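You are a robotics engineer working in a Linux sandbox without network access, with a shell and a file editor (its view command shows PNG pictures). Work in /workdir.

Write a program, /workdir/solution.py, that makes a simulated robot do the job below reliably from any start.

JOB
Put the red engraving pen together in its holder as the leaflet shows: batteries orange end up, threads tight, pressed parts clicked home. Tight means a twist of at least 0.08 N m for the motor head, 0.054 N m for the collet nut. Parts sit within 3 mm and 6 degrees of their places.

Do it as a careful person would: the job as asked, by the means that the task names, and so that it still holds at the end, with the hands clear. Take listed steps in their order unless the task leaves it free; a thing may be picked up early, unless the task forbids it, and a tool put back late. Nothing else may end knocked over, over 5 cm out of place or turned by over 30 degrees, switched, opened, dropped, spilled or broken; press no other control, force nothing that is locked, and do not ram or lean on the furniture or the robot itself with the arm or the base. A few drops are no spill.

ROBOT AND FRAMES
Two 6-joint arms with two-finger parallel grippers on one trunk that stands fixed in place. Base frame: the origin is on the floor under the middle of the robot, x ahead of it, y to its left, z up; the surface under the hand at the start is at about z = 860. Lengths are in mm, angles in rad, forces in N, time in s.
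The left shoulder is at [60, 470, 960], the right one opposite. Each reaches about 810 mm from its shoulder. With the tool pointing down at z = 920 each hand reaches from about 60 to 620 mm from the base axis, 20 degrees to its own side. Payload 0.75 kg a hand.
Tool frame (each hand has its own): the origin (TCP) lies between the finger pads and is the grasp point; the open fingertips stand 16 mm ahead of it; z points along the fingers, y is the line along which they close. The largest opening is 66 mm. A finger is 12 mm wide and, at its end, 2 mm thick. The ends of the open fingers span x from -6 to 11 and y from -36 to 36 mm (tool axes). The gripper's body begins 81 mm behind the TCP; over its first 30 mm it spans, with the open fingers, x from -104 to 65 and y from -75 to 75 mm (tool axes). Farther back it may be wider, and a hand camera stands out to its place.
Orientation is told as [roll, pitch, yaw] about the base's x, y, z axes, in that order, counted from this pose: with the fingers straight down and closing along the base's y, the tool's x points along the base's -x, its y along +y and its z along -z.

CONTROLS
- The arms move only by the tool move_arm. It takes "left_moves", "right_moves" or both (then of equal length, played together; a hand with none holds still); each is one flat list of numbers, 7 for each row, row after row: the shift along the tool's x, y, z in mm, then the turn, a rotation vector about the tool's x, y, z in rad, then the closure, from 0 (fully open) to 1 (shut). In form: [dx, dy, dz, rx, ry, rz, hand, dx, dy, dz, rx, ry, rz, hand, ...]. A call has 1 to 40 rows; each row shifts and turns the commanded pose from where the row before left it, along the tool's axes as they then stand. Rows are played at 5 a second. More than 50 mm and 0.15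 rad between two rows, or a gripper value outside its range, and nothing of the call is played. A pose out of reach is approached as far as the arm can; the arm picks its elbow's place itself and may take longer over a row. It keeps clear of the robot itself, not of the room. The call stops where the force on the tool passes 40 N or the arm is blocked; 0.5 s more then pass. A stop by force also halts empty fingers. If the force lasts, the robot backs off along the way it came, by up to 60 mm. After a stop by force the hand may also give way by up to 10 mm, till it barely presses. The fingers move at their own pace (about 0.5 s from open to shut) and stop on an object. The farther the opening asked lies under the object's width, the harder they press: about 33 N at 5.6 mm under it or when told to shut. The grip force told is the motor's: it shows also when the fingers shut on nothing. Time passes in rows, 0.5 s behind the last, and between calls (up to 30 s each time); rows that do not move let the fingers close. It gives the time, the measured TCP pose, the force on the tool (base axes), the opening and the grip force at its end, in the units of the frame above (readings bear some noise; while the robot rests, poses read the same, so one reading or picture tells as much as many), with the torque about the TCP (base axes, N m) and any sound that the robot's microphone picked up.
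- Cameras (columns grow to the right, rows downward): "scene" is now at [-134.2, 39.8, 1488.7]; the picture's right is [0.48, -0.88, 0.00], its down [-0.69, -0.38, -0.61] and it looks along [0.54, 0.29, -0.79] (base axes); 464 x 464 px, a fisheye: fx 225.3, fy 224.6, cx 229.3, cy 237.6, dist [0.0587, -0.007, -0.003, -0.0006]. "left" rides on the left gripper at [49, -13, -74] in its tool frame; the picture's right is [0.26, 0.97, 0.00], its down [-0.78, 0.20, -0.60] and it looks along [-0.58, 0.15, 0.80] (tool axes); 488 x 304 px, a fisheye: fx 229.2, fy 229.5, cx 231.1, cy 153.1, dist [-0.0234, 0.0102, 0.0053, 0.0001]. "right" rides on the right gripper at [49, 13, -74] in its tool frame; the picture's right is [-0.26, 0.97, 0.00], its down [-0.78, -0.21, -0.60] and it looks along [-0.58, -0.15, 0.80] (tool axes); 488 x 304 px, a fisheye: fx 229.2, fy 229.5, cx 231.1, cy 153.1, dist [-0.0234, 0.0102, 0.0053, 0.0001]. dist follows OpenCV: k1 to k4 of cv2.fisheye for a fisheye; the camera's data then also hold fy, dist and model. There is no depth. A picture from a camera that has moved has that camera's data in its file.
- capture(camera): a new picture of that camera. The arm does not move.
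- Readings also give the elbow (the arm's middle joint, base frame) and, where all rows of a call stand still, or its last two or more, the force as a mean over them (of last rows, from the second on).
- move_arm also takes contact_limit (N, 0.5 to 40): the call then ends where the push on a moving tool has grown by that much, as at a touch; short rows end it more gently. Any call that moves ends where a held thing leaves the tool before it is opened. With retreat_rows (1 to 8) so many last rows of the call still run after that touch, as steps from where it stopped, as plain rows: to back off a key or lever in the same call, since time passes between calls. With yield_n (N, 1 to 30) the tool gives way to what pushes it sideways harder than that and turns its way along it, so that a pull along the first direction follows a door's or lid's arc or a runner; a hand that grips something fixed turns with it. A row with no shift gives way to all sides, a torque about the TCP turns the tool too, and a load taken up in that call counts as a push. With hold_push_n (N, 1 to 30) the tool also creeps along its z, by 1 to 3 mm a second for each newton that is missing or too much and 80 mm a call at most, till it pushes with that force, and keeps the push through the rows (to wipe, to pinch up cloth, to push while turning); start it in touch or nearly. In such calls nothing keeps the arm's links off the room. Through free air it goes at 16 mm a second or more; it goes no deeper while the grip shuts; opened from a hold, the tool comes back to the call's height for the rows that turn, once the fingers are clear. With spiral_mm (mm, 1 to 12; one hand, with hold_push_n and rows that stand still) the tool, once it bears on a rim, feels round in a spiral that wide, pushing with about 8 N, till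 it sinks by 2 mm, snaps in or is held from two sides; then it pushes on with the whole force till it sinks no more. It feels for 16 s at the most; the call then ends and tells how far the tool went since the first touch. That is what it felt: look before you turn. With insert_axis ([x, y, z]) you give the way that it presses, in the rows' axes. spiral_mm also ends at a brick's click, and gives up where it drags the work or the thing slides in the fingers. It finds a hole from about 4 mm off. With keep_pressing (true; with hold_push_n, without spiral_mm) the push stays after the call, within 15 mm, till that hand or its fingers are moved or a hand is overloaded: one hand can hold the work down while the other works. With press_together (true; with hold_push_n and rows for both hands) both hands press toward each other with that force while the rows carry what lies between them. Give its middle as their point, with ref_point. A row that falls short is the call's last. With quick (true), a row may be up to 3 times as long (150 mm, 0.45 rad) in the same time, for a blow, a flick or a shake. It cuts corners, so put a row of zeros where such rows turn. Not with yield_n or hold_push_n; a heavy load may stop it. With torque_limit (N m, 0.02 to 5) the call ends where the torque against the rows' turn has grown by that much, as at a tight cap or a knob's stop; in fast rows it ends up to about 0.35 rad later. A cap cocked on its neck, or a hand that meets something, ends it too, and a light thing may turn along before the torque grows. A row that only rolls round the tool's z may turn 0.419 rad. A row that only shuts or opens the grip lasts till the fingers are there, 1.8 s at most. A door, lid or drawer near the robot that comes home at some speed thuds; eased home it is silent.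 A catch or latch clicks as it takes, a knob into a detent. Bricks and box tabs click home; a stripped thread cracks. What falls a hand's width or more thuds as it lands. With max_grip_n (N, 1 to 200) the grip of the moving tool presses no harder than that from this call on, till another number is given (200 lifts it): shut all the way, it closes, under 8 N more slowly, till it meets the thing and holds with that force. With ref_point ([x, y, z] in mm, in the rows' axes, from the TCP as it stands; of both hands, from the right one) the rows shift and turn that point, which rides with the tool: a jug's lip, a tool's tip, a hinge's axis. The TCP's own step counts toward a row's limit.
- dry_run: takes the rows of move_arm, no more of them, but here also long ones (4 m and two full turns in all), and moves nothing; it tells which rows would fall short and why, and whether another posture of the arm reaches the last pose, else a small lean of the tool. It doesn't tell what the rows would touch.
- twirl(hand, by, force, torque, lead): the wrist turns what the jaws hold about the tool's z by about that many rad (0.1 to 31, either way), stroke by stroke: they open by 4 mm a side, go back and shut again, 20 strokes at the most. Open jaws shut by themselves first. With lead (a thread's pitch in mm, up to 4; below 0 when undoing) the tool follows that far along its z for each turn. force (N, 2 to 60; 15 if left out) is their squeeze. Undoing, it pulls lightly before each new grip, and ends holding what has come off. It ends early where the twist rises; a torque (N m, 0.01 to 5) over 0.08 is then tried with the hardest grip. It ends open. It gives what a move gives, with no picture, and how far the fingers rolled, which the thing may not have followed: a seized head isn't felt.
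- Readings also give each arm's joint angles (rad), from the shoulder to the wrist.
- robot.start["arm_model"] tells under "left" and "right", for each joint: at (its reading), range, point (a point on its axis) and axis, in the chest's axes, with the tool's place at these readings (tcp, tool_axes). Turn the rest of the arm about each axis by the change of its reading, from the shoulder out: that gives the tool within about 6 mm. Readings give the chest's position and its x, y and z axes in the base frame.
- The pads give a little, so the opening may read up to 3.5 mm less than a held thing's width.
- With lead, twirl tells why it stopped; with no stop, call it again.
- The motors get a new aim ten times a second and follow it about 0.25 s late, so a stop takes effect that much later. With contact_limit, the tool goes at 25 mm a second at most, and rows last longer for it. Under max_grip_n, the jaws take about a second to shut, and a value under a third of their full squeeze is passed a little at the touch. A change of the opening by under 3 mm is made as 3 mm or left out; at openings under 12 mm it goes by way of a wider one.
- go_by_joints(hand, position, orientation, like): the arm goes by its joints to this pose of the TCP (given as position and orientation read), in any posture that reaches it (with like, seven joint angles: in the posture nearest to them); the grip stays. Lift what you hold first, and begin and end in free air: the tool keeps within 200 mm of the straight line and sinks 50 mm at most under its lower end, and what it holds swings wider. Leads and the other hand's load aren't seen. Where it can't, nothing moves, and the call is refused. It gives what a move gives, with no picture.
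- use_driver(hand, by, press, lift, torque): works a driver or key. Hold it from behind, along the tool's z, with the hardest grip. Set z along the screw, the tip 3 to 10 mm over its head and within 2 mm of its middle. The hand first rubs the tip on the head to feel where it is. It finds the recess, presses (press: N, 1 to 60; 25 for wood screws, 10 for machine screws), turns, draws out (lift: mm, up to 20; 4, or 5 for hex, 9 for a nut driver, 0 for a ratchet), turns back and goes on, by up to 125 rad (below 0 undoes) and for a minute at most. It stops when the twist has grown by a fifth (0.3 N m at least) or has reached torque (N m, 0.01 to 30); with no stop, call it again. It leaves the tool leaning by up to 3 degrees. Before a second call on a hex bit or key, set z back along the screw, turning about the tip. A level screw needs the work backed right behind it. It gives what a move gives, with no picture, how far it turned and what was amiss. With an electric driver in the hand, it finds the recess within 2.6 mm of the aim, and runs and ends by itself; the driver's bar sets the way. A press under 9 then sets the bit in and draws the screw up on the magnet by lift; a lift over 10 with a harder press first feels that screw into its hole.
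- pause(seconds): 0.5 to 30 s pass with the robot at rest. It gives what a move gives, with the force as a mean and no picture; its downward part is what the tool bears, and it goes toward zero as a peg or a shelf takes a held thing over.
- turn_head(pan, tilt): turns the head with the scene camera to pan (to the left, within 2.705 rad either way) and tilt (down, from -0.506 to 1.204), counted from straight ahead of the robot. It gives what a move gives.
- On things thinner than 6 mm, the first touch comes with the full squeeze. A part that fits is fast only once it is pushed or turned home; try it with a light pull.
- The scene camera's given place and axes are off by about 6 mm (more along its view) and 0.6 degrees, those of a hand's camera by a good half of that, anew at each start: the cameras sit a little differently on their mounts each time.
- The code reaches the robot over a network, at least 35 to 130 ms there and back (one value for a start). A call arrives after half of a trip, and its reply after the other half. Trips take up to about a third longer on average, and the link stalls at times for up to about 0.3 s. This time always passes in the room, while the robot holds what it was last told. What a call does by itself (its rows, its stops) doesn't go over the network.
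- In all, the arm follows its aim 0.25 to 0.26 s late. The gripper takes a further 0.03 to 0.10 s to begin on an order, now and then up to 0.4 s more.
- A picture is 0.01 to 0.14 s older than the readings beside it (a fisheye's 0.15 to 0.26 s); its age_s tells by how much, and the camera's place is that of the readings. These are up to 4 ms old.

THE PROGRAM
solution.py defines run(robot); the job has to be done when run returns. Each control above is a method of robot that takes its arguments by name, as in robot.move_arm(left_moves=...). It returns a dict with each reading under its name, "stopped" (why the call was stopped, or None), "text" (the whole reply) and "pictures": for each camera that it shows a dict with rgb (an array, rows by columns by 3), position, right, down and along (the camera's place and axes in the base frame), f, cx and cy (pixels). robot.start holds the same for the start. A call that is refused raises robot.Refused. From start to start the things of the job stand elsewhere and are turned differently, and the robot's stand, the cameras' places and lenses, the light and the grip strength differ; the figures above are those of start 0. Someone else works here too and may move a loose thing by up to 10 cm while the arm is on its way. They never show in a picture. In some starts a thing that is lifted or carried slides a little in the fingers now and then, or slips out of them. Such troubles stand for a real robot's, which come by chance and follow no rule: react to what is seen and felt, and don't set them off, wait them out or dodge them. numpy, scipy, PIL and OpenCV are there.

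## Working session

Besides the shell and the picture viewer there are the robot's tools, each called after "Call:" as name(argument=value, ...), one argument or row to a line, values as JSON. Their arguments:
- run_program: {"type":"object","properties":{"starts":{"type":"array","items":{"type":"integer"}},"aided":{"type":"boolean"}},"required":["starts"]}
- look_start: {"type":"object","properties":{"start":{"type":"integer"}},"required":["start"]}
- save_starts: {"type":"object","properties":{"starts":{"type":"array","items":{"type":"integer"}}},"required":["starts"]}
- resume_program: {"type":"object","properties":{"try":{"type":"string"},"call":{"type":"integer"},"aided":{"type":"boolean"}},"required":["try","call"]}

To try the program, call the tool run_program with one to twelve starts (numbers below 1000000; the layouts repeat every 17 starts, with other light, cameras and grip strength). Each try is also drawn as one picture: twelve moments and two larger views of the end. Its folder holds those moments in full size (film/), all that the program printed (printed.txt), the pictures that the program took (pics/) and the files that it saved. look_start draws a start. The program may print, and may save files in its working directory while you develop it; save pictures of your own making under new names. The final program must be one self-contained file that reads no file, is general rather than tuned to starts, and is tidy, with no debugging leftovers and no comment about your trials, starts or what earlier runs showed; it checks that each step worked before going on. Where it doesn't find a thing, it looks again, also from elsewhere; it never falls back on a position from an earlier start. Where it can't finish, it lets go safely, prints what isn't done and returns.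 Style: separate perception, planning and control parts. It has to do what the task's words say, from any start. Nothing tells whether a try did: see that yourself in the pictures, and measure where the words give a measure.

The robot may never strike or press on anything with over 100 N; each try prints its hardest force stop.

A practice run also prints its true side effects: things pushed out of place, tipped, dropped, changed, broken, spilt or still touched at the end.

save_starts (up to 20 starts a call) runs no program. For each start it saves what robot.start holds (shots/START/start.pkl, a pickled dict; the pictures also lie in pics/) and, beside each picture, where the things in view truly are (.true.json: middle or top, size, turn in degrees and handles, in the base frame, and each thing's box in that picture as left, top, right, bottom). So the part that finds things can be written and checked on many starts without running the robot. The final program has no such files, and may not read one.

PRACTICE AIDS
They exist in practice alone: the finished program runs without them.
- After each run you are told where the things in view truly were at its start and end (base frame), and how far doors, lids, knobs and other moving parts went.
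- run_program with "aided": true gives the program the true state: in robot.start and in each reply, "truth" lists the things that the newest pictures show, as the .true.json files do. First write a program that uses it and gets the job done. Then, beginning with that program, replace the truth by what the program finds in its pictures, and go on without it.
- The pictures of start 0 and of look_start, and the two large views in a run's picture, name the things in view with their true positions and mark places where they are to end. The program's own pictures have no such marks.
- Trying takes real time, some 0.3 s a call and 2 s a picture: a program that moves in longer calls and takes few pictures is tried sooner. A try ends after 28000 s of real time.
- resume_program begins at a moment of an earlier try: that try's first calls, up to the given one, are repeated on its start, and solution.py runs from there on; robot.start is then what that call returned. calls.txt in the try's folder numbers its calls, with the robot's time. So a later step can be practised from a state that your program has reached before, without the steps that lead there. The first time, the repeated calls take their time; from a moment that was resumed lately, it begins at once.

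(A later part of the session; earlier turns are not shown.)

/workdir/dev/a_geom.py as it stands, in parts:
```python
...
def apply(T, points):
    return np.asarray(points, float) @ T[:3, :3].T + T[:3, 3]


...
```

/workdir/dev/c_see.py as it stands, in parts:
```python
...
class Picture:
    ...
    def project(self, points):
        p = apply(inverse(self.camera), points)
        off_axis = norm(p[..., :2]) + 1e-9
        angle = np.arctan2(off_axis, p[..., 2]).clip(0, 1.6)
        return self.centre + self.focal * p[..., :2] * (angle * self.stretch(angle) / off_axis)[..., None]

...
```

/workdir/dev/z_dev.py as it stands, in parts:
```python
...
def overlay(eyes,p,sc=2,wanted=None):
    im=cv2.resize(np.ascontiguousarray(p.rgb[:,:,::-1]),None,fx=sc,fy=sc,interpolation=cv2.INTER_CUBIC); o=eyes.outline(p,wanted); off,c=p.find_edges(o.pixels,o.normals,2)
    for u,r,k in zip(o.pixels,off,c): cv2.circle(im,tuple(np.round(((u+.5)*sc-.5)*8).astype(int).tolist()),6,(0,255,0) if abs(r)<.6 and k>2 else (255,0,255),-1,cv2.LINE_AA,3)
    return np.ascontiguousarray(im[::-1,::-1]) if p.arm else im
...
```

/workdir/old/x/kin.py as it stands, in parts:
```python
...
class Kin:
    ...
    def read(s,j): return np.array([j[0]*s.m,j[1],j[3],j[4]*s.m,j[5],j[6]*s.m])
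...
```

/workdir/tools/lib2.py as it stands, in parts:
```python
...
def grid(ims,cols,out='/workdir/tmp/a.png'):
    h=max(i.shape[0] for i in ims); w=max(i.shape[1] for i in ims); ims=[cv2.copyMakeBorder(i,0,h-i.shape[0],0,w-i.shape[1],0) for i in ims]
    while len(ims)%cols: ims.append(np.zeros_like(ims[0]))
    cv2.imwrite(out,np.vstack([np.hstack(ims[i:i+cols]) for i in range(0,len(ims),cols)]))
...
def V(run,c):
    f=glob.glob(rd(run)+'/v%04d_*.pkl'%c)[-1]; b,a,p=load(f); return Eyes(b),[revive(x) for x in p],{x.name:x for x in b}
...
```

Call:
run_program(
  starts=[130,131,132,133,134,135,136,137,138,139,140,141],
  aided=true,
)

```text
start 130: the program ran to its end; ended at 1409 s after 951 calls; force stops 0; side effects: none; picture: runs/064_start130/film.png
truly, at the start (base frame, mm): battery barrel middle [483.0, 184.0, 917.0], turned -90.0 degrees; battery middle [483.0, 239.0, 891.0], turned -90.0 degrees; battery middle [428.0, 239.0, 891.0], turned -90.0 degrees; rubber grip sleeve middle [435.0, -41.0, 883.0], turned -43.0 degrees; motor head middle [480.0, -2.0, 902.0], turned -90.0 degrees; nose ring middle [375.0, 145.0, 873.0], turned -90.0 degrees; collet nut middle [371.0, 202.0, 877.0], turned -90.0 degrees; clear guard cap middle [554.0, -67.0, 870.0], turned -118.0 degrees; pen parts board middle [435.0, 90.0, 872.0], turned -90.0 degrees; assembly holder middle [455.0, 90.0, 890.0], turned -90.0 degrees; polishing cloth middle [435.0, 396.0, 861.0], its own corners [[336.0, 503.0, 861.0], [325.0, 309.0, 861.0], [522.0, 296.0, 862.0], [533.0, 490.0, 862.0]], 100% lying open; engraving pen leaflet middle [430.0, -366.0, 993.0], turned -94.0 degrees; leaf stencil middle [630.0, 185.0, 860.0], turned -92.0 degrees;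 heart stencil middle [630.0, -85.0, 860.0], turned -94.0 degrees; silver polish tin lid middle [605.0, 400.0, 879.0], turned -90.0 degrees; top left drawer unit drawer middle [553.0, 185.0, 744.0], slid to 0.0 (shut 0.0, open 475.0)
truly, at the end (base frame, mm): battery barrel middle [455.0, 90.0, 929.0], turned -94.0 degrees; rubber grip sleeve middle [455.0, 90.0, 997.0], turned -36.0 degrees; motor head middle [455.0, 90.0, 1000.0], turned -73.0 degrees; nose ring middle [455.0, 90.0, 1016.0], turned -94.0 degrees; collet nut middle [455.0, 90.0, 1029.0], turned -114.0 degrees; clear guard cap middle [455.0, 90.0, 1043.0], turned 138.0 degrees; engraving pen leaflet middle [430.0, -366.0, 993.0], turned -94.0 degrees; polishing cloth middle [435.0, 396.0, 861.0], its own corners [[336.0, 503.0, 861.0], [325.0, 309.0, 861.0], [522.0, 296.0, 862.0], [533.0, 490.0, 862.0]], 100% lying open; pen parts board middle [435.0, 90.0, 872.0], turned -90.0 degrees; assembly holder middle [455.0, 90.0, 890.0], turned -91.0 degrees; silver polish tin lid middle [605.0, 400.0, 879.0], turned -90.0 degrees; slate coaster middle [618.0, -390.0, 862.0], turned -92.0 degrees; silver polish tin middle [605.0, 400.0, 870.0], turned -90.0 degrees
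truly, parts that move: top left drawer unit drawer slides from 0 (shut) to 475 (open) mm: 0 at the start, 0 to 0 on the way, 0 at the end; second left drawer unit drawer slides from 0 (shut) to 475 (open) mm: 0 at the start, 0 to 0 on the way, 0 at the end

start 131: the program ran to its end; ended at 1233 s after 881 calls; force stops 0; side effects: none; picture: runs/064_start131/film.png
truly, at the start (base frame, mm): battery barrel middle [433.0, 184.0, 917.0], turned -90.0 degrees; battery middle [433.0, 239.0, 891.0], turned -90.0 degrees; battery middle [378.0, 239.0, 891.0], turned -90.0 degrees; rubber grip sleeve middle [459.0, -76.0, 883.0], turned 148.0 degrees; motor head middle [430.0, -2.0, 902.0], turned -90.0 degrees; nose ring middle [325.0, 145.0, 873.0], turned -90.0 degrees; collet nut middle [321.0, 202.0, 877.0], turned -90.0 degrees; clear guard cap middle [306.0, -81.0, 878.0], turned 45.0 degrees; assembly holder middle [405.0, 90.0, 890.0], turned -90.0 degrees; pen parts board middle [385.0, 90.0, 872.0], turned -90.0 degrees; engraving pen leaflet middle [364.0, -347.0, 993.0], turned -90.0 degrees; polishing cloth middle [385.0, 396.0, 861.0], its own corners [[286.0, 503.0, 861.0], [275.0, 309.0, 861.0], [472.0, 296.0, 862.0], [483.0, 490.0, 862.0]], 100% lying open; heart stencil middle [580.0, -85.0, 860.0], turned -94.0 degrees; diamond stencil middle [585.0, 50.0, 860.0], turned -88.0 degrees; star stencil middle [585.0, -220.0, 860.0], turned -87.0 degrees; leaf stencil middle [580.0, 185.0, 860.0], turned -92.0 degrees
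truly, at the end (base frame, mm): battery barrel middle [407.0, 90.0, 929.0], turned 174.0 degrees; rubber grip sleeve middle [407.0, 90.0, 997.0], turned 135.0 degrees; motor head middle [407.0, 90.0, 1000.0], turned -67.0 degrees; nose ring middle [407.0, 90.0, 1016.0], turned -82.0 degrees; yellow-banded burr middle [407.0, 90.0, 1041.0], turned -108.0 degrees; collet nut middle [407.0, 90.0, 1029.0], turned -84.0 degrees; clear guard cap middle [407.0, 90.0, 1043.0], turned 152.0 degrees; engraving pen leaflet middle [364.0, -347.0, 993.0], turned -90.0 degrees; polishing cloth middle [385.0, 396.0, 861.0], its own corners [[286.0, 503.0, 861.0], [275.0, 309.0, 861.0], [472.0, 296.0, 862.0], [483.0, 490.0, 862.0]], 100% lying open; pen parts board middle [385.0, 90.0, 872.0], turned -90.0 degrees; assembly holder middle [407.0, 90.0, 890.0], turned -94.0 degrees; silver polish tin lid middle [555.0, 400.0, 879.0], turned -90.0 degrees; slate coaster middle [568.0, -390.0, 862.0], turned -92.0 degrees; star stencil middle [585.0, -220.0, 860.0], turned -87.0 degrees; leaf stencil middle [580.0, 185.0, 860.0], turned -92.0 degrees; top left drawer unit drawer middle [503.0, 185.0, 744.0], slid to 0.0 (shut 0.0, open 475.0)
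truly, parts that move: top left drawer unit drawer slides from 0 (shut) to 475 (open) mm: 0 at the start, 0 to 0 on the way, 0 at the end; second left drawer unit drawer slides from 0 (shut) to 475 (open) mm: 0 at the start, 0 to 0 on the way, 0 at the end

start 132: the program ran to its end; ended at 1810 s after 1246 calls; force stops 0; side effects: none; picture: runs/064_start132/film.png
truly, at the start (base frame, mm): battery barrel middle [383.0, 34.0, 917.0], turned -90.0 degrees; battery middle [383.0, 89.0, 891.0], turned -90.0 degrees; battery middle [328.0, 89.0, 891.0], turned -90.0 degrees; rubber grip sleeve middle [456.0, -201.0, 872.0], turned 97.0 degrees; motor head middle [380.0, -152.0, 902.0], turned -90.0 degrees; nose ring middle [275.0, -5.0, 873.0], turned -90.0 degrees; yellow-banded burr middle [295.0, -152.0, 893.0], turned -90.0 degrees; collet nut middle [271.0, 52.0, 877.0], turned -90.0 degrees; clear guard cap middle [321.0, -233.0, 878.0], turned -53.0 degrees; assembly holder middle [355.0, -60.0, 890.0], turned -90.0 degrees; pen parts board middle [335.0, -60.0, 872.0], turned -90.0 degrees; polishing cloth middle [335.0, 246.0, 861.0], its own corners [[236.0, 353.0, 861.0], [225.0, 159.0, 861.0], [422.0, 146.0, 862.0], [433.0, 340.0, 862.0]], 100% lying open; leaf stencil middle [530.0, 35.0, 860.0], turned -92.0 degrees; heart stencil middle [530.0, -235.0, 860.0], turned -94.0 degrees; diamond stencil middle [535.0, -100.0, 860.0], turned -88.0 degrees; silver polish tin lid middle [505.0, 250.0, 879.0], turned -90.0 degrees
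truly, at the end (base frame, mm): battery barrel middle [355.0, -60.0, 929.0], turned -94.0 degrees; rubber grip sleeve middle [355.0, -60.0, 997.0], turned 13.0 degrees; motor head middle [355.0, -60.0, 1000.0], turned -63.0 degrees; nose ring middle [355.0, -60.0, 1016.0], turned -101.0 degrees; yellow-banded burr middle [355.0, -60.0, 1041.0], turned -105.0 degrees; collet nut middle [355.0, -60.0, 1029.0], turned -90.0 degrees; clear guard cap middle [320.0, -233.0, 878.0], turned -53.0 degrees; polishing cloth middle [335.0, 246.0, 861.0], its own corners [[236.0, 353.0, 861.0], [225.0, 159.0, 861.0], [422.0, 146.0, 862.0], [433.0, 340.0, 862.0]], 100% lying open; engraving pen leaflet middle [322.0, -509.0, 993.0], turned -90.0 degrees; assembly holder middle [355.0, -60.0, 890.0], turned -91.0 degrees; silver polish tin lid middle [505.0, 250.0, 879.0], turned -90.0 degrees; pen parts board middle [335.0, -60.0, 872.0], turned -90.0 degrees; silver polish tin middle [505.0, 250.0, 870.0], turned -90.0 degrees; heart stencil middle [530.0, -235.0, 860.0], turned -94.0 degrees; star stencil middle [535.0, -370.0, 860.0], turned -87.0 degrees; diamond stencil middle [535.0, -100.0, 860.0], turned -88.0 degrees
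truly, parts that move: top left drawer unit drawer slides from 0 (shut) to 475 (open) mm: 0 at the start, 0 to 0 on the way, 0 at the end; second left drawer unit drawer slides from 0 (shut) to 475 (open) mm: 0 at the start, 0 to 0 on the way, 0 at the end

start 133: the program ran to its end; ended at 1267 s after 893 calls; force stops 0; side effects: none; picture: runs/064_start133/film.png
truly, at the start (base frame, mm): battery barrel middle [433.0, 134.0, 917.0], turned -90.0 degrees; battery middle [433.0, 189.0, 891.0], turned -90.0 degrees; battery middle [378.0, 189.0, 891.0], turned -90.0 degrees; rubber grip sleeve middle [316.0, -91.0, 883.0], turned 90.0 degrees; motor head middle [430.0, -52.0, 902.0], turned -90.0 degrees; nose ring middle [325.0, 95.0, 873.0], turned -90.0 degrees; collet nut middle [321.0, 152.0, 877.0], turned -90.0 degrees; clear guard cap middle [302.0, -131.0, 879.0], turned -97.0 degrees; pen parts board middle [385.0, 40.0, 872.0], turned -90.0 degrees; assembly holder middle [405.0, 40.0, 890.0], turned -90.0 degrees; engraving pen leaflet middle [388.0, -384.0, 993.0], turned -90.0 degrees; polishing cloth middle [385.0, 346.0, 861.0], its own corners [[286.0, 453.0, 861.0], [275.0, 259.0, 861.0], [472.0, 246.0, 862.0], [483.0, 440.0, 862.0]], 100% lying open; heart stencil middle [580.0, -135.0, 860.0], turned -94.0 degrees; diamond stencil middle [585.0, 0.0, 860.0], turned -88.0 degrees; leaf stencil middle [580.0, 135.0, 860.0], turned -92.0 degrees; star stencil middle [585.0, -270.0, 860.0], turned -87.0 degrees
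truly, at the end (base frame, mm): battery barrel middle [407.0, 41.0, 929.0], turned -96.0 degrees; rubber grip sleeve middle [407.0, 41.0, 997.0], turned 142.0 degrees; motor head middle [407.0, 41.0, 1000.0], turned -67.0 degrees; nose ring middle [407.0, 41.0, 1016.0], turned -83.0 degrees; yellow-banded burr middle [407.0, 41.0, 1041.0], turned -107.0 degrees; collet nut middle [407.0, 41.0, 1029.0], turned -84.0 degrees; clear guard cap middle [407.0, 41.0, 1043.0], turned 93.0 degrees; engraving pen leaflet middle [388.0, -384.0, 993.0], turned -90.0 degrees; polishing cloth middle [385.0, 346.0, 861.0], its own corners [[286.0, 453.0, 861.0], [275.0, 259.0, 861.0], [472.0, 246.0, 862.0], [483.0, 440.0, 862.0]], 100% lying open; pen parts board middle [385.0, 40.0, 872.0], turned -90.0 degrees; assembly holder middle [407.0, 41.0, 890.0], turned -94.0 degrees; silver polish tin lid middle [555.0, 350.0, 879.0], turned -90.0 degrees; silver polish tin middle [555.0, 350.0, 870.0], turned -90.0 degrees; star stencil middle [585.0, -270.0, 860.0], turned -87.0 degrees; slate coaster middle [568.0, -440.0, 862.0], turned -92.0 degrees
truly, parts that move: top left drawer unit drawer slides from 0 (shut) to 475 (open) mm: 0 at the start, 0 to 0 on the way, 0 at the end; second left drawer unit drawer slides from 0 (shut) to 475 (open) mm: 0 at the start, 0 to 0 on the way, 0 at the end

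start 134: the program ran to its end; ended at 1444 s after 995 calls; force stops 0; side effects: none; picture: runs/064_start134/film.png
truly, at the start (base frame, mm): battery barrel middle [483.0, 84.0, 917.0], turned -90.0 degrees; battery middle [483.0, 139.0, 891.0], turned -90.0 degrees; battery middle [428.0, 139.0, 891.0], turned -90.0 degrees; rubber grip sleeve middle [351.0, -168.0, 883.0], turned -92.0 degrees; motor head middle [480.0, -102.0, 902.0], turned -90.0 degrees; nose ring middle [375.0, 45.0, 873.0], turned -90.0 degrees; collet nut middle [371.0, 102.0, 877.0], turned -90.0 degrees; clear guard cap middle [313.0, -177.0, 870.0], turned -117.0 degrees; pen parts board middle [435.0, -10.0, 872.0], turned -90.0 degrees; assembly holder middle [455.0, -10.0, 890.0], turned -90.0 degrees; engraving pen leaflet middle [425.0, -461.0, 993.0], turned -86.0 degrees; polishing cloth middle [435.0, 296.0, 861.0], its own corners [[336.0, 403.0, 861.0], [325.0, 209.0, 861.0], [522.0, 196.0, 862.0], [533.0, 390.0, 862.0]], 100% lying open; heart stencil middle [630.0, -185.0, 860.0], turned -94.0 degrees; leaf stencil middle [630.0, 85.0, 860.0], turned -92.0 degrees; diamond stencil middle [635.0, -50.0, 860.0], turned -88.0 degrees; star stencil middle [635.0, -320.0, 860.0], turned -87.0 degrees
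truly, at the end (base frame, mm): battery barrel middle [455.0, -10.0, 929.0], turned 177.0 degrees; rubber grip sleeve middle [456.0, -10.0, 997.0], turned -5.0 degrees; motor head middle [455.0, -10.0, 1000.0], turned -63.0 degrees; nose ring middle [455.0, -10.0, 1016.0], turned -100.0 degrees; collet nut middle [455.0, -10.0, 1029.0], turned -103.0 degrees; clear guard cap middle [455.0, -10.0, 1043.0], turned -120.0 degrees; engraving pen leaflet middle [425.0, -461.0, 993.0], turned -86.0 degrees; polishing cloth middle [435.0, 296.0, 861.0], its own corners [[336.0, 403.0, 861.0], [325.0, 209.0, 861.0], [522.0, 196.0, 862.0], [533.0, 390.0, 862.0]], 100% lying open; pen parts board middle [435.0, -10.0, 872.0], turned -90.0 degrees; assembly holder middle [455.0, -10.0, 890.0], turned -90.0 degrees; silver polish tin lid middle [605.0, 300.0, 879.0], turned -90.0 degrees; silver polish tin middle [605.0, 300.0, 870.0], turned -90.0 degrees
truly, parts that move: top left drawer unit drawer slides from 0 (shut) to 475 (open) mm: 0 at the start, 0 to 0 on the way, 0 at the end; second left drawer unit drawer slides from 0 (shut) to 475 (open) mm: 0 at the start, 0 to 0 on the way, 0 at the end

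start 135: the program ran to its end; ended at 1233 s after 865 calls; force stops 0; side effects: none; picture: runs/064_start135/film.png
truly, at the start (base frame, mm): battery barrel middle [433.0, 84.0, 917.0], turned -90.0 degrees; battery middle [433.0, 139.0, 891.0], turned -90.0 degrees; battery middle [378.0, 139.0, 891.0], turned -90.0 degrees; rubber grip sleeve middle [268.0, -189.0, 872.0], turned 106.0 degrees; motor head middle [430.0, -102.0, 902.0], turned -90.0 degrees; nose ring middle [325.0, 45.0, 873.0], turned -90.0 degrees; yellow-banded burr middle [345.0, -102.0, 893.0], turned -90.0 degrees; collet nut middle [321.0, 102.0, 877.0], turned -90.0 degrees; clear guard cap middle [302.0, -141.0, 879.0], turned -89.0 degrees; pen parts board middle [385.0, -10.0, 872.0], turned -90.0 degrees; assembly holder middle [405.0, -10.0, 890.0], turned -90.0 degrees; polishing cloth middle [385.0, 296.0, 861.0], its own corners [[286.0, 403.0, 861.0], [275.0, 209.0, 861.0], [472.0, 196.0, 862.0], [483.0, 390.0, 862.0]], 100% lying open; engraving pen leaflet middle [387.0, -430.0, 993.0], turned -91.0 degrees; leaf stencil middle [580.0, 85.0, 860.0], turned -92.0 degrees; heart stencil middle [580.0, -185.0, 860.0], turned -94.0 degrees; diamond stencil middle [585.0, -50.0, 860.0], turned -88.0 degrees
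truly, at the end (base frame, mm): battery barrel middle [407.0, -10.0, 929.0], turned -98.0 degrees; rubber grip sleeve middle [406.0, -10.0, 997.0], turned -145.0 degrees; motor head middle [407.0, -9.0, 1000.0], turned -70.0 degrees; nose ring middle [407.0, -9.0, 1016.0], turned -108.0 degrees; yellow-banded burr middle [407.0, -9.0, 1041.0], turned -100.0 degrees; collet nut middle [407.0, -9.0, 1029.0], turned -46.0 degrees; clear guard cap middle [407.0, -9.0, 1043.0], turned 107.0 degrees; engraving pen leaflet middle [387.0, -430.0, 993.0], turned -91.0 degrees; polishing cloth middle [385.0, 296.0, 861.0], its own corners [[286.0, 403.0, 861.0], [275.0, 209.0, 861.0], [472.0, 196.0, 862.0], [483.0, 390.0, 862.0]], 100% lying open; silver polish tin lid middle [555.0, 300.0, 879.0], turned -90.0 degrees; silver polish tin middle [555.0, 300.0, 870.0], turned -90.0 degrees; pen parts board middle [385.0, -10.0, 872.0], turned -90.0 degrees; assembly holder middle [406.0, -9.0, 890.0], turned -95.0 degrees; star stencil middle [585.0, -320.0, 860.0], turned -87.0 degrees; heart stencil middle [580.0, -185.0, 860.0], turned -94.0 degrees; slate coaster middle [568.0, -490.0, 862.0], turned -92.0 degrees
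truly, parts that move: top left drawer unit drawer slides from 0 (shut) to 475 (open) mm: 0 at the start, 0 to 0 on the way, 0 at the end; second left drawer unit drawer slides from 0 (shut) to 475 (open) mm: 0 at the start, 0 to 0 on the way, 0 at the end

start 136: the program ran to its end; ended at 1398 s after 965 calls; force stops 0; side effects: none; picture: runs/064_start136/film.png
truly, at the start (base frame, mm): battery barrel middle [383.0, 134.0, 917.0], turned -90.0 degrees; battery middle [383.0, 189.0, 891.0], turned -90.0 degrees; battery middle [328.0, 189.0, 891.0], turned -90.0 degrees; rubber grip sleeve middle [441.0, -130.0, 874.0], turned 178.0 degrees; motor head middle [380.0, -52.0, 902.0], turned -90.0 degrees; nose ring middle [275.0, 95.0, 873.0], turned -90.0 degrees; yellow-banded burr middle [295.0, -52.0, 893.0], turned -90.0 degrees; collet nut middle [271.0, 152.0, 877.0], turned -90.0 degrees; clear guard cap middle [248.0, -95.0, 879.0], turned -172.0 degrees; pen parts board middle [335.0, 40.0, 872.0], turned -90.0 degrees; assembly holder middle [355.0, 40.0, 890.0], turned -90.0 degrees; polishing cloth middle [335.0, 346.0, 861.0], its own corners [[236.0, 453.0, 861.0], [225.0, 259.0, 861.0], [422.0, 246.0, 862.0], [433.0, 440.0, 862.0]], 100% lying open; engraving pen leaflet middle [323.0, -372.0, 993.0], turned -91.0 degrees; leaf stencil middle [530.0, 135.0, 860.0], turned -92.0 degrees; silver polish tin lid middle [505.0, 350.0, 879.0], turned -90.0 degrees; silver polish tin middle [505.0, 350.0, 870.0], turned -90.0 degrees
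truly, at the end (base frame, mm): battery barrel middle [355.0, 40.0, 929.0], turned -94.0 degrees; rubber grip sleeve middle [355.0, 40.0, 997.0], turned -89.0 degrees; motor head middle [355.0, 40.0, 1000.0], turned -45.0 degrees; nose ring middle [355.0, 40.0, 1016.0], turned -85.0 degrees; yellow-banded burr middle [355.0, 40.0, 1041.0], turned -103.0 degrees; collet nut middle [355.0, 40.0, 1029.0], turned -146.0 degrees; clear guard cap middle [355.0, 40.0, 1043.0], turned -94.0 degrees; engraving pen leaflet middle [323.0, -372.0, 993.0], turned -91.0 degrees; polishing cloth middle [335.0, 346.0, 861.0], its own corners [[236.0, 453.0, 861.0], [225.0, 259.0, 861.0], [422.0, 246.0, 862.0], [433.0, 440.0, 862.0]], 100% lying open; pen parts board middle [335.0, 40.0, 872.0], turned -90.0 degrees; silver polish tin lid middle [505.0, 350.0, 879.0], turned -90.0 degrees; assembly holder middle [355.0, 40.0, 890.0], turned -92.0 degrees; star stencil middle [535.0, -270.0, 860.0], turned -87.0 degrees; slate coaster middle [518.0, -440.0, 862.0], turned -92.0 degrees; heart stencil middle [530.0, -135.0, 860.0], turned -94.0 degrees; leaf stencil middle [530.0, 135.0, 860.0], turned -92.0 degrees
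truly, parts that move: top left drawer unit drawer slides from 0 (shut) to 475 (open) mm: 0 at the start, 0 to 0 on the way, 0 at the end; second left drawer unit drawer slides from 0 (shut) to 475 (open) mm: 0 at the start, 0 to 0 on the way, 0 at the end

start 137: the program ran to its end; ended at 1210 s after 842 calls; force stops 0; side effects: none; picture: runs/064_start137/film.png
truly, at the start (base frame, mm): battery barrel middle [483.0, 84.0, 917.0], turned -90.0 degrees; battery middle [483.0, 139.0, 891.0], turned -90.0 degrees; battery middle [428.0, 139.0, 891.0], turned -90.0 degrees; rubber grip sleeve middle [438.0, -166.0, 883.0], turned 30.0 degrees; motor head middle [480.0, -102.0, 902.0], turned -90.0 degrees; nose ring middle [375.0, 45.0, 873.0], turned -90.0 degrees; collet nut middle [371.0, 102.0, 877.0], turned -90.0 degrees; clear guard cap middle [322.0, -226.0, 870.0], turned 78.0 degrees; pen parts board middle [435.0, -10.0, 872.0], turned -90.0 degrees; assembly holder middle [455.0, -10.0, 890.0], turned -90.0 degrees; engraving pen leaflet middle [443.0, -425.0, 993.0], turned -90.0 degrees; polishing cloth middle [435.0, 296.0, 861.0], its own corners [[336.0, 403.0, 861.0], [325.0, 209.0, 861.0], [522.0, 196.0, 862.0], [533.0, 390.0, 862.0]], 100% lying open; heart stencil middle [630.0, -185.0, 860.0], turned -94.0 degrees; diamond stencil middle [635.0, -50.0, 860.0], turned -88.0 degrees; star stencil middle [635.0, -320.0, 860.0], turned -87.0 degrees; leaf stencil middle [630.0, 85.0, 860.0], turned -92.0 degrees
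truly, at the end (base frame, mm): battery barrel middle [455.0, -10.0, 929.0], turned 177.0 degrees; rubber grip sleeve middle [455.0, -11.0, 997.0], turned 103.0 degrees; motor head middle [455.0, -10.0, 1000.0], turned -53.0 degrees; nose ring middle [455.0, -10.0, 1016.0], turned -102.0 degrees; yellow-banded burr middle [455.0, -10.0, 1041.0], turned -92.0 degrees; collet nut middle [455.0, -10.0, 1029.0], turned -120.0 degrees; clear guard cap middle [455.0, -10.0, 1043.0], turned -128.0 degrees; engraving pen leaflet middle [443.0, -425.0, 993.0], turned -90.0 degrees; polishing cloth middle [435.0, 296.0, 861.0], its own corners [[336.0, 403.0, 861.0], [325.0, 209.0, 861.0], [522.0, 196.0, 862.0], [533.0, 390.0, 862.0]], 100% lying open; pen parts board middle [435.0, -10.0, 872.0], turned -90.0 degrees; assembly holder middle [455.0, -10.0, 890.0], turned -90.0 degrees; silver polish tin lid middle [605.0, 300.0, 879.0], turned -90.0 degrees; silver polish tin middle [605.0, 300.0, 870.0], turned -90.0 degrees
truly, parts that move: top left drawer unit drawer slides from 0 (shut) to 475 (open) mm: 0 at the start, 0 to 0 on the way, 0 at the end; second left drawer unit drawer slides from 0 (shut) to 475 (open) mm: 0 at the start, 0 to 0 on the way, 0 at the end

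start 138: the program ran to its end; ended at 1187 s after 825 calls; force stops 0; side effects: none; picture: runs/064_start138/film.png
truly, at the start (base frame, mm): battery barrel middle [383.0, 84.0, 917.0], turned -90.0 degrees; battery middle [383.0, 139.0, 891.0], turned -90.0 degrees; battery middle [328.0, 139.0, 891.0], turned -90.0 degrees; rubber grip sleeve middle [358.0, -163.0, 883.0], turned 168.0 degrees; motor head middle [380.0, -102.0, 902.0], turned -90.0 degrees; nose ring middle [275.0, 45.0, 873.0], turned -90.0 degrees; yellow-banded burr middle [295.0, -102.0, 893.0], turned -90.0 degrees; collet nut middle [271.0, 102.0, 877.0], turned -90.0 degrees; clear guard cap middle [214.0, -155.0, 870.0], turned -163.0 degrees; assembly holder middle [355.0, -10.0, 890.0], turned -90.0 degrees; pen parts board middle [335.0, -10.0, 872.0], turned -90.0 degrees; engraving pen leaflet middle [343.0, -415.0, 993.0], turned -89.0 degrees; heart stencil middle [530.0, -185.0, 860.0], turned -94.0 degrees; polishing cloth middle [335.0, 296.0, 861.0], its own corners [[236.0, 403.0, 861.0], [225.0, 209.0, 861.0], [422.0, 196.0, 862.0], [433.0, 390.0, 862.0]], 100% lying open; leaf stencil middle [530.0, 85.0, 860.0], turned -92.0 degrees; diamond stencil middle [535.0, -50.0, 860.0], turned -88.0 degrees
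truly, at the end (base frame, mm): battery barrel middle [356.0, -10.0, 929.0], turned -96.0 degrees; rubber grip sleeve middle [355.0, -10.0, 997.0], turned 166.0 degrees; motor head middle [356.0, -10.0, 1000.0], turned -47.0 degrees; nose ring middle [356.0, -10.0, 1016.0], turned -95.0 degrees; yellow-banded burr middle [356.0, -10.0, 1041.0], turned -95.0 degrees; collet nut middle [356.0, -10.0, 1029.0], turned -104.0 degrees; clear guard cap middle [356.0, -10.0, 1043.0], turned 9.0 degrees; engraving pen leaflet middle [343.0, -415.0, 993.0], turned -89.0 degrees; polishing cloth middle [335.0, 296.0, 861.0], its own corners [[236.0, 403.0, 861.0], [225.0, 209.0, 861.0], [422.0, 196.0, 862.0], [433.0, 390.0, 862.0]], 100% lying open; silver polish tin lid middle [505.0, 300.0, 879.0], turned -90.0 degrees; star stencil middle [535.0, -320.0, 860.0], turned -87.0 degrees; assembly holder middle [356.0, -10.0, 890.0], turned -93.0 degrees; pen parts board middle [335.0, -10.0, 872.0], turned -90.0 degrees; heart stencil middle [530.0, -185.0, 860.0], turned -94.0 degrees; slate coaster middle [518.0, -490.0, 862.0], turned -92.0 degrees; leaf stencil middle [530.0, 85.0, 860.0], turned -92.0 degrees
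truly, parts that move: top left drawer unit drawer slides from 0 (shut) to 475 (open) mm: 0 at the start, 0 to 0 on the way, 0 at the end; second left drawer unit drawer slides from 0 (shut) to 475 (open) mm: 0 at the start, 0 to 0 on the way, 0 at the end

start 139: the program ran to its end; ended at 1236 s after 875 calls; force stops 0; side effects: none; picture: runs/064_start139/film.png
truly, at the start (base frame, mm): battery barrel middle [483.0, 134.0, 917.0], turned -90.0 degrees; battery middle [483.0, 189.0, 891.0], turned -90.0 degrees; battery middle [428.0, 189.0, 891.0], turned -90.0 degrees; rubber grip sleeve middle [357.0, -128.0, 883.0], turned 121.0 degrees; motor head middle [480.0, -52.0, 902.0], turned -90.0 degrees; nose ring middle [375.0, 95.0, 873.0], turned -90.0 degrees; collet nut middle [371.0, 152.0, 877.0], turned -90.0 degrees; clear guard cap middle [443.0, -98.0, 879.0], turned 99.0 degrees; pen parts board middle [435.0, 40.0, 872.0], turned -90.0 degrees; assembly holder middle [455.0, 40.0, 890.0], turned -90.0 degrees; polishing cloth middle [435.0, 346.0, 861.0], its own corners [[336.0, 453.0, 861.0], [325.0, 259.0, 861.0], [522.0, 246.0, 862.0], [533.0, 440.0, 862.0]], 100% lying open; engraving pen leaflet middle [449.0, -411.0, 993.0], turned -90.0 degrees; heart stencil middle [630.0, -135.0, 860.0], turned -94.0 degrees; leaf stencil middle [630.0, 135.0, 860.0], turned -92.0 degrees; diamond stencil middle [635.0, 0.0, 860.0], turned -88.0 degrees; top left drawer unit drawer middle [553.0, 135.0, 744.0], slid to 0.0 (shut 0.0, open 475.0)
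truly, at the end (base frame, mm): battery barrel middle [455.0, 39.0, 929.0], turned 177.0 degrees; rubber grip sleeve middle [456.0, 39.0, 997.0], turned 156.0 degrees; motor head middle [455.0, 39.0, 1000.0], turned -93.0 degrees; nose ring middle [455.0, 39.0, 1016.0], turned -122.0 degrees; yellow-banded burr middle [455.0, 39.0, 1041.0], turned -103.0 degrees; collet nut middle [455.0, 39.0, 1029.0], turned -121.0 degrees; clear guard cap middle [455.0, 39.0, 1043.0], turned -116.0 degrees; engraving pen leaflet middle [449.0, -411.0, 993.0], turned -90.0 degrees; polishing cloth middle [435.0, 346.0, 861.0], its own corners [[336.0, 453.0, 861.0], [325.0, 259.0, 861.0], [522.0, 246.0, 862.0], [533.0, 440.0, 862.0]], 100% lying open; pen parts board middle [435.0, 40.0, 872.0], turned -90.0 degrees; assembly holder middle [455.0, 40.0, 890.0], turned -90.0 degrees; silver polish tin lid middle [605.0, 350.0, 879.0], turned -90.0 degrees; silver polish tin middle [605.0, 350.0, 870.0], turned -90.0 degrees
truly, parts that move: top left drawer unit drawer slides from 0 (shut) to 475 (open) mm: 0 at the start, 0 to 0 on the way, 0 at the end; second left drawer unit drawer slides from 0 (shut) to 475 (open) mm: 0 at the start, 0 to 0 on the way, 0 at the end

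start 140: the program ran to its end; ended at 1300 s after 896 calls; force stops 0; side effects: none; picture: runs/064_start140/film.png
truly, at the start (base frame, mm): battery barrel middle [383.0, 34.0, 917.0], turned -90.0 degrees; battery middle [383.0, 89.0, 891.0], turned -90.0 degrees; battery middle [328.0, 89.0, 891.0], turned -90.0 degrees; rubber grip sleeve middle [454.0, -198.0, 874.0], turned 161.0 degrees; motor head middle [380.0, -152.0, 902.0], turned -90.0 degrees; nose ring middle [275.0, -5.0, 873.0], turned -90.0 degrees; yellow-banded burr middle [295.0, -152.0, 893.0], turned -90.0 degrees; collet nut middle [271.0, 52.0, 877.0], turned -90.0 degrees; clear guard cap middle [205.0, -236.0, 869.0], turned 58.0 degrees; assembly holder middle [355.0, -60.0, 890.0], turned -90.0 degrees; pen parts board middle [335.0, -60.0, 872.0], turned -90.0 degrees; polishing cloth middle [335.0, 246.0, 861.0], its own corners [[236.0, 353.0, 861.0], [225.0, 159.0, 861.0], [422.0, 146.0, 862.0], [433.0, 340.0, 862.0]], 100% lying open; heart stencil middle [530.0, -235.0, 860.0], turned -94.0 degrees; engraving pen leaflet middle [335.0, -470.0, 993.0], turned -93.0 degrees; diamond stencil middle [535.0, -100.0, 860.0], turned -88.0 degrees; leaf stencil middle [530.0, 35.0, 860.0], turned -92.0 degrees
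truly, at the end (base frame, mm): battery barrel middle [355.0, -60.0, 929.0], turned -93.0 degrees; rubber grip sleeve middle [355.0, -60.0, 997.0], turned -114.0 degrees; motor head middle [355.0, -60.0, 1000.0], turned -53.0 degrees; nose ring middle [355.0, -60.0, 1016.0], turned -93.0 degrees; collet nut middle [355.0, -60.0, 1029.0], turned -71.0 degrees; clear guard cap middle [355.0, -60.0, 1043.0], turned 132.0 degrees; engraving pen leaflet middle [335.0, -470.0, 993.0], turned -93.0 degrees; polishing cloth middle [335.0, 246.0, 861.0], its own corners [[236.0, 353.0, 861.0], [225.0, 159.0, 861.0], [422.0, 146.0, 862.0], [433.0, 340.0, 862.0]], 100% lying open; assembly holder middle [355.0, -60.0, 890.0], turned -90.0 degrees; silver polish tin lid middle [505.0, 250.0, 879.0], turned -90.0 degrees; pen parts board middle [335.0, -60.0, 872.0], turned -90.0 degrees; silver polish tin middle [505.0, 250.0, 870.0], turned -90.0 degrees; heart stencil middle [530.0, -235.0, 860.0], turned -94.0 degrees; star stencil middle [535.0, -370.0, 860.0], turned -87.0 degrees; diamond stencil middle [535.0, -100.0, 860.0], turned -88.0 degrees; slate coaster middle [518.0, -540.0, 862.0], turned -92.0 degrees
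truly, parts that move: top left drawer unit drawer slides from 0 (shut) to 475 (open) mm: 0 at the start, 0 to 0 on the way, 0 at the end

start 141: the program ran to its end; ended at 1265 s after 912 calls; force stops 0; side effects: none; picture: runs/064_start141/film.png
truly, at the start (base frame, mm): battery barrel middle [483.0, -16.0, 917.0], turned -90.0 degrees; battery middle [483.0, 39.0, 891.0], turned -90.0 degrees; battery middle [428.0, 39.0, 891.0], turned -90.0 degrees; rubber grip sleeve middle [459.0, -286.0, 883.0], turned 96.0 degrees; motor head middle [480.0, -202.0, 902.0], turned -90.0 degrees; nose ring middle [375.0, -55.0, 873.0], turned -90.0 degrees; yellow-banded burr middle [395.0, -202.0, 893.0], turned -90.0 degrees; collet nut middle [371.0, 2.0, 877.0], turned -90.0 degrees; clear guard cap middle [372.0, -244.0, 879.0], turned 178.0 degrees; engraving pen leaflet middle [443.0, -559.0, 993.0], turned -91.0 degrees; polishing cloth middle [435.0, 196.0, 861.0], its own corners [[336.0, 303.0, 861.0], [325.0, 109.0, 861.0], [522.0, 96.0, 862.0], [533.0, 290.0, 862.0]], 100% lying open; pen parts board middle [435.0, -110.0, 872.0], turned -90.0 degrees; assembly holder middle [455.0, -110.0, 890.0], turned -90.0 degrees; heart stencil middle [630.0, -285.0, 860.0], turned -94.0 degrees; star stencil middle [635.0, -420.0, 860.0], turned -87.0 degrees; silver polish tin lid middle [605.0, 200.0, 879.0], turned -90.0 degrees
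truly, at the end (base frame, mm): battery barrel middle [454.0, -109.0, 929.0], turned 171.0 degrees; rubber grip sleeve middle [454.0, -109.0, 997.0], turned -122.0 degrees; motor head middle [454.0, -109.0, 1000.0], turned -68.0 degrees; nose ring middle [454.0, -109.0, 1016.0], turned -108.0 degrees; collet nut middle [454.0, -109.0, 1029.0], turned -115.0 degrees; clear guard cap middle [454.0, -109.0, 1043.0], turned -163.0 degrees; polishing cloth middle [435.0, 196.0, 861.0], its own corners [[336.0, 303.0, 861.0], [325.0, 109.0, 861.0], [522.0, 96.0, 862.0], [533.0, 290.0, 862.0]], 100% lying open; engraving pen leaflet middle [443.0, -559.0, 993.0], turned -91.0 degrees; assembly holder middle [454.0, -109.0, 890.0], turned -96.0 degrees; pen parts board middle [435.0, -110.0, 872.0], turned -90.0 degrees; silver polish tin lid middle [605.0, 200.0, 879.0], turned -90.0 degrees; silver polish tin middle [605.0, 200.0, 870.0], turned -90.0 degrees
truly, parts that move: top left drawer unit drawer slides from 0 (shut) to 475 (open) mm: 0 at the start, 0 to 0 on the way, 0 at the end; second left drawer unit drawer slides from 0 (shut) to 475 (open) mm: 0 at the start, 0 to 0 on the way, 0 at the end
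```

```bash
cd /workdir; ./pr 64_132 150 | grep -E "find cap|orient" | head -8; ./pr 64_132 150 | sed -n '/STEP 8/,$p' | grep -v "glance . ok" | head -70; for s in 130 131 133 134 135 136 137 138 139 140 141; do echo $s $(./pt 64_$s 110 | grep -v "has clicked"); done
```

```text
100-100 find cap 0.18 edge 0.18 rel[-17.3 -174.1 19.4] t90 h-144 cpu13
112-112 find cap 0.10 edge 0.20 rel[-15.9 -174.1 18.3] t89 h-143
131-131 find cap 0.16 edge 0.25 rel[180.8 -261.2 10.5] t93 h4 cpu5
140-140 find cap 0.10 edge 0.17 rel[168.7 -263.8 9.7] t89 h7
159-159 find cap 0.17 edge 0.17 rel[152.8 -65.8 10.2] t91 h-110 cpu5
168-168 find cap 0.05 edge 0.16 rel[157.7 -68.2 6.9] t90 h93
194-194 find cap 0.18 edge 0.14 rel[42.1 226.6 8.7] t90 h0 cpu6
200-200 find cap 0.00 edge 0.03 rel[42.1 226.6 8.7] t90 h0
== STEP 8 cap call 986 t=1461 real 1928
 TROUBLE 986 grasp no hand can take the cap where it is
 TROUBLE 986 grasp no hand can take the cap where it is
 TROUBLE 986 take no hand can take the cap
Trouble with the cap: no hand can take the cap.
1013-1013 find cap 0.32 edge 0.31 rel[-14.7 -173. 18.6] t91 h35 cpu4
1013-1019 glance r unlocked 0.24 d189 t15 h2
1028-1028 find cap 0.11 edge 0.24 rel[-12. -173.1 15.9] t90 h37
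1028-1033 glance l unlocked 0.31 d225 t25 h-69
1033-1045 glance r unlocked 0.25 d221 t25 h22
1045-1045 orient 0.44 -0.21 -0.00 0.63 h-143 t89
1069-1069 find cap 0.12 edge 0.18 rel[172.5 -87. 9.8] t90 h0 cpu4
1069-1082 glance r unlocked 0.08 d195 t5 h-3
1082-1088 glance r unlocked 0.17 d224 t16 h27
1088-1088 find cap 0.05 edge 0.15 rel[174.7 -81.6 4.9] t89 h-178
1107-1107 find cap 0.20 edge 0.24 rel[-153.6 238.7 8.2] t89 h92 cpu7
1107-1110 glance l unlocked 0.08 d167 t5 h-99
1110-1114 glance l unlocked 0.25 d166 t5 h-28
1114-1114 find cap 0.00 edge 0.09 rel[-153.6 238.7 8.2] t89 h92
1130-1130 find cap 0.23 edge 0.31 rel[164.9 -263.2 9.2] t88 h-177 cpu5
1130-1137 glance r unlocked 0.20 d261 t25 h-42
1137-1142 glance r unlocked 0.16 d263 t15 h-60
1142-1142 find cap 0.13 edge 0.19 rel[168.7 -266. 8.3] t89 h-179
1142-1142 glance NO VIEW (np.float64(61.67329358700678), 20, 150)
1142-1142 glance NO VIEW (np.float64(-16.05102251111856), 20, 150)
1142-1142 orient 0.29 0.00 h3 t90
1162-1162 find cap 0.14 edge 0.15 rel[182.9 -57.9 11.1] t85 h165 cpu6
1162-1169 glance r unlocked 0.11 d197 t6 h11 cpu3
1169-1177 glance r unlocked 0.23 d264 t16 h37
1177-1177 find cap 0.04 edge 0.07 rel[189.9 -72.3 25.2] t11 h127
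1192-1192 find cap 0.19 edge 0.22 rel[153.5 -1.7 11. ] t91 h41 cpu5
1197-1206 glance r unlocked 0.08 d193 t5 h71 cpu6
1206-1206 find cap 0.04 edge 0.13 rel[167. -11.3 9.9] t92 h179
1225-1225 find cap 0.23 edge 0.21 rel[169.2 1.6 7.8] t89 h179 cpu5
1232-1241 glance r unlocked 0.19 d264 t16 h51
1241-1241 find cap 0.04 edge 0.15 rel[168.8 -9.7 10. ] t90 h180
 TROUBLE 1241 search the cap is not to be found
Not done (the cap is not to be found): cap
END calls 1246 t=1810 real 2257
 
130 s: 185-185 glance NO VIEW (np.float64(-70.29969053111601), 20, 150) s0: 185-194 take_stock STOCK missed ['burr'] faint ['burr'] s3: TROUBLE 415 approach the fingers do not get around the motor head snaps 5 6 8, refused 0, END calls 951 t=1409 real 1830
131 s0: 143-154 take_stock STOCK missed ['burr'] faint ['burr'] snaps 5 6 8, refused 0, END calls 881 t=1233 real 1641
133 s0: 100-112 take_stock STOCK missed ['burr'] faint ['burr'] snaps 5 6 8, refused 0, END calls 893 t=1267 real 1697
134 s8: TROUBLE 905 put_on the cap does not go on snaps 5 6 8, refused 2, END calls 993 t=1444 real 1998
135 snaps 5 6 8, refused 0, END calls 865 t=1232 real 1629
136 s1: 169-182 take_stock STOCK missed ['motor head'] faint ['motor head'] snaps 5 6 8, refused 0, END calls 965 t=1398 real 1914
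137 snaps 5 6 8, refused 1, END calls 841 t=1210 real 1580
138 snaps 5 6 8, refused 0, END calls 825 t=1187 real 1611
139 s3: TROUBLE 277 approach something seems to have been moved s3: 279-289 take_stock STOCK missed ['cap'] faint ['cap'] snaps 5 6 8, refused 0, END calls 875 t=1236 real 1645
140 s2: 214-226 take_stock STOCK missed ['motor head'] faint ['motor head'] s4: TROUBLE 470 watch the sleeve has shifted in the fingers s7: TROUBLE 633 approach the collet nut is not where it was snaps 5 6 8, refused 0, END calls 896 t=1300 real 1724
141 s4: ![453 move_arm] stopped in row 11 (right hand): the held thing left the tool; the commanded pose is now the m s4: TROUBLE 453 take a move of the right arm went wrong (stopped in row 11 (right hand): the held thing left the snaps 5 6 8, refused 0, END calls 912 t=1265 real 1662
```

```bash
cd /workdir && ./pr 64_132 150 | sed -n '1,45p' | sed -n '/find collet/,$p' | head -24; ./pr 64_132 150 | sed -n '/STEP 8/,$p' | sed -n '5,16p'; ls runs/064_start132/v10[0-4]*; ls runs/064_start132/v01[01]*
```

```text
88-88 find collet nut 0.60 edge 0.67 rel[-63.5 111.8 16.8] t1 h66 cpu6
88-94 glance l ok 0.53 d169 t15 h-102
94-100 glance l ok 0.58 d167 t15 h-23
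100-100 find collet nut 0.55 edge 0.65 rel[-63.5 111.8 16.7] t0 h123
100-100 find cap 0.18 edge 0.18 rel[-17.3 -174.1 19.4] t90 h-144 cpu13
100-105 glance r ok 0.38 d192 t15 h2
105-112 glance r ok 0.38 d260 t15 h50
112-112 find cap 0.10 edge 0.20 rel[-15.9 -174.1 18.3] t89 h-143
112-116 glance l ok 0.54 d265 t25 h-67
116-120 glance l ok 0.58 d225 t26 h-48
120-125 glance r ok 0.46 d262 t15 h41
125-131 glance r ok 0.50 d220 t25 h12
131-131 find cap 0.16 edge 0.25 rel[180.8 -261.2 10.5] t93 h4 cpu5
131-140 glance r unlocked 0.18 d222 t25 h-52
140-140 glance NO VIEW (40, 15, 165)
140-140 glance NO VIEW (0, 15, 165)
140-140 glance NO VIEW (0, 15, 165)
140-140 find cap 0.10 edge 0.17 rel[168.7 -263.8 9.7] t89 h7
140-143 glance l ok 0.55 d264 t5 h-71
143-146 glance l ok 0.53 d216 t24 h-41
146-156 glance r ok 0.49 d262 t6 h60
156-159 glance r ok 0.48 d221 t25 h30
159-159 find cap 0.17 edge 0.17 rel[152.8 -65.8 10.2] t91 h-110 cpu5
159-163 glance r ok 0.36 d195 t5 h-5
Trouble with the cap: no hand can take the cap.
987-994 glance l ok 0.46 d304 t15 h-58
994-1000 glance l ok 0.38 d265 t35 h-28
1000-1009 glance r ok 0.44 d264 t5 h31
1009-1013 glance r ok 0.34 d218 t25 h19
1013-1013 find cap 0.32 edge 0.31 rel[-14.7 -173. 18.6] t91 h35 cpu4
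1013-1019 glance r unlocked 0.24 d189 t15 h2
1019-1028 glance r ok 0.37 d259 t15 h50
1028-1028 find cap 0.11 edge 0.24 rel[-12. -173.1 15.9] t90 h37
1028-1033 glance l unlocked 0.31 d225 t25 h-69
1033-1045 glance r unlocked 0.25 d221 t25 h22
1045-1045 orient 0.44 -0.21 -0.00 0.63 h-143 t89
runs/064_start132/v1000_glance.pkl
runs/064_start132/v1009_glance.pkl
runs/064_start132/v1013_glance.pkl
runs/064_start132/v1019_glance.pkl
runs/064_start132/v1028_glance.pkl
runs/064_start132/v1033_glance.pkl
runs/064_start132/v1045_glance.pkl
runs/064_start132/v1048_glance.pkl
runs/064_start132/v0100_glance.pkl
runs/064_start132/v0105_glance.pkl
runs/064_start132/v0112_glance.pkl
runs/064_start132/v0116_glance.pkl
```

```bash
cd /workdir && OMP_NUM_THREADS=1 python - <<'E'
exec(open('tools/lib2.py').read())
ims=[]
for c in (105,112,1009,1013):
    E,P,B=V('64_132',c); p=P[0]
    T=B['board'].pose; u=p.project(apply(T,(-14.7,-173,18.6)))
    raw=cv2.resize(np.ascontiguousarray(p.rgb[:,:,::-1]),None,fx=4,fy=4,interpolation=cv2.INTER_CUBIC)
    o=overlay(E,p,4)[::-1,::-1]
    for im in (raw,o):
        M=np.float32([[1,0,240-u[0]*4],[0,1,160-u[1]*4]]); ims.append(cv2.warpAffine(np.ascontiguousarray(im),M,(480,320))[::-1,::-1])
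grid(ims,2)
E
```

```text
(no output)
```

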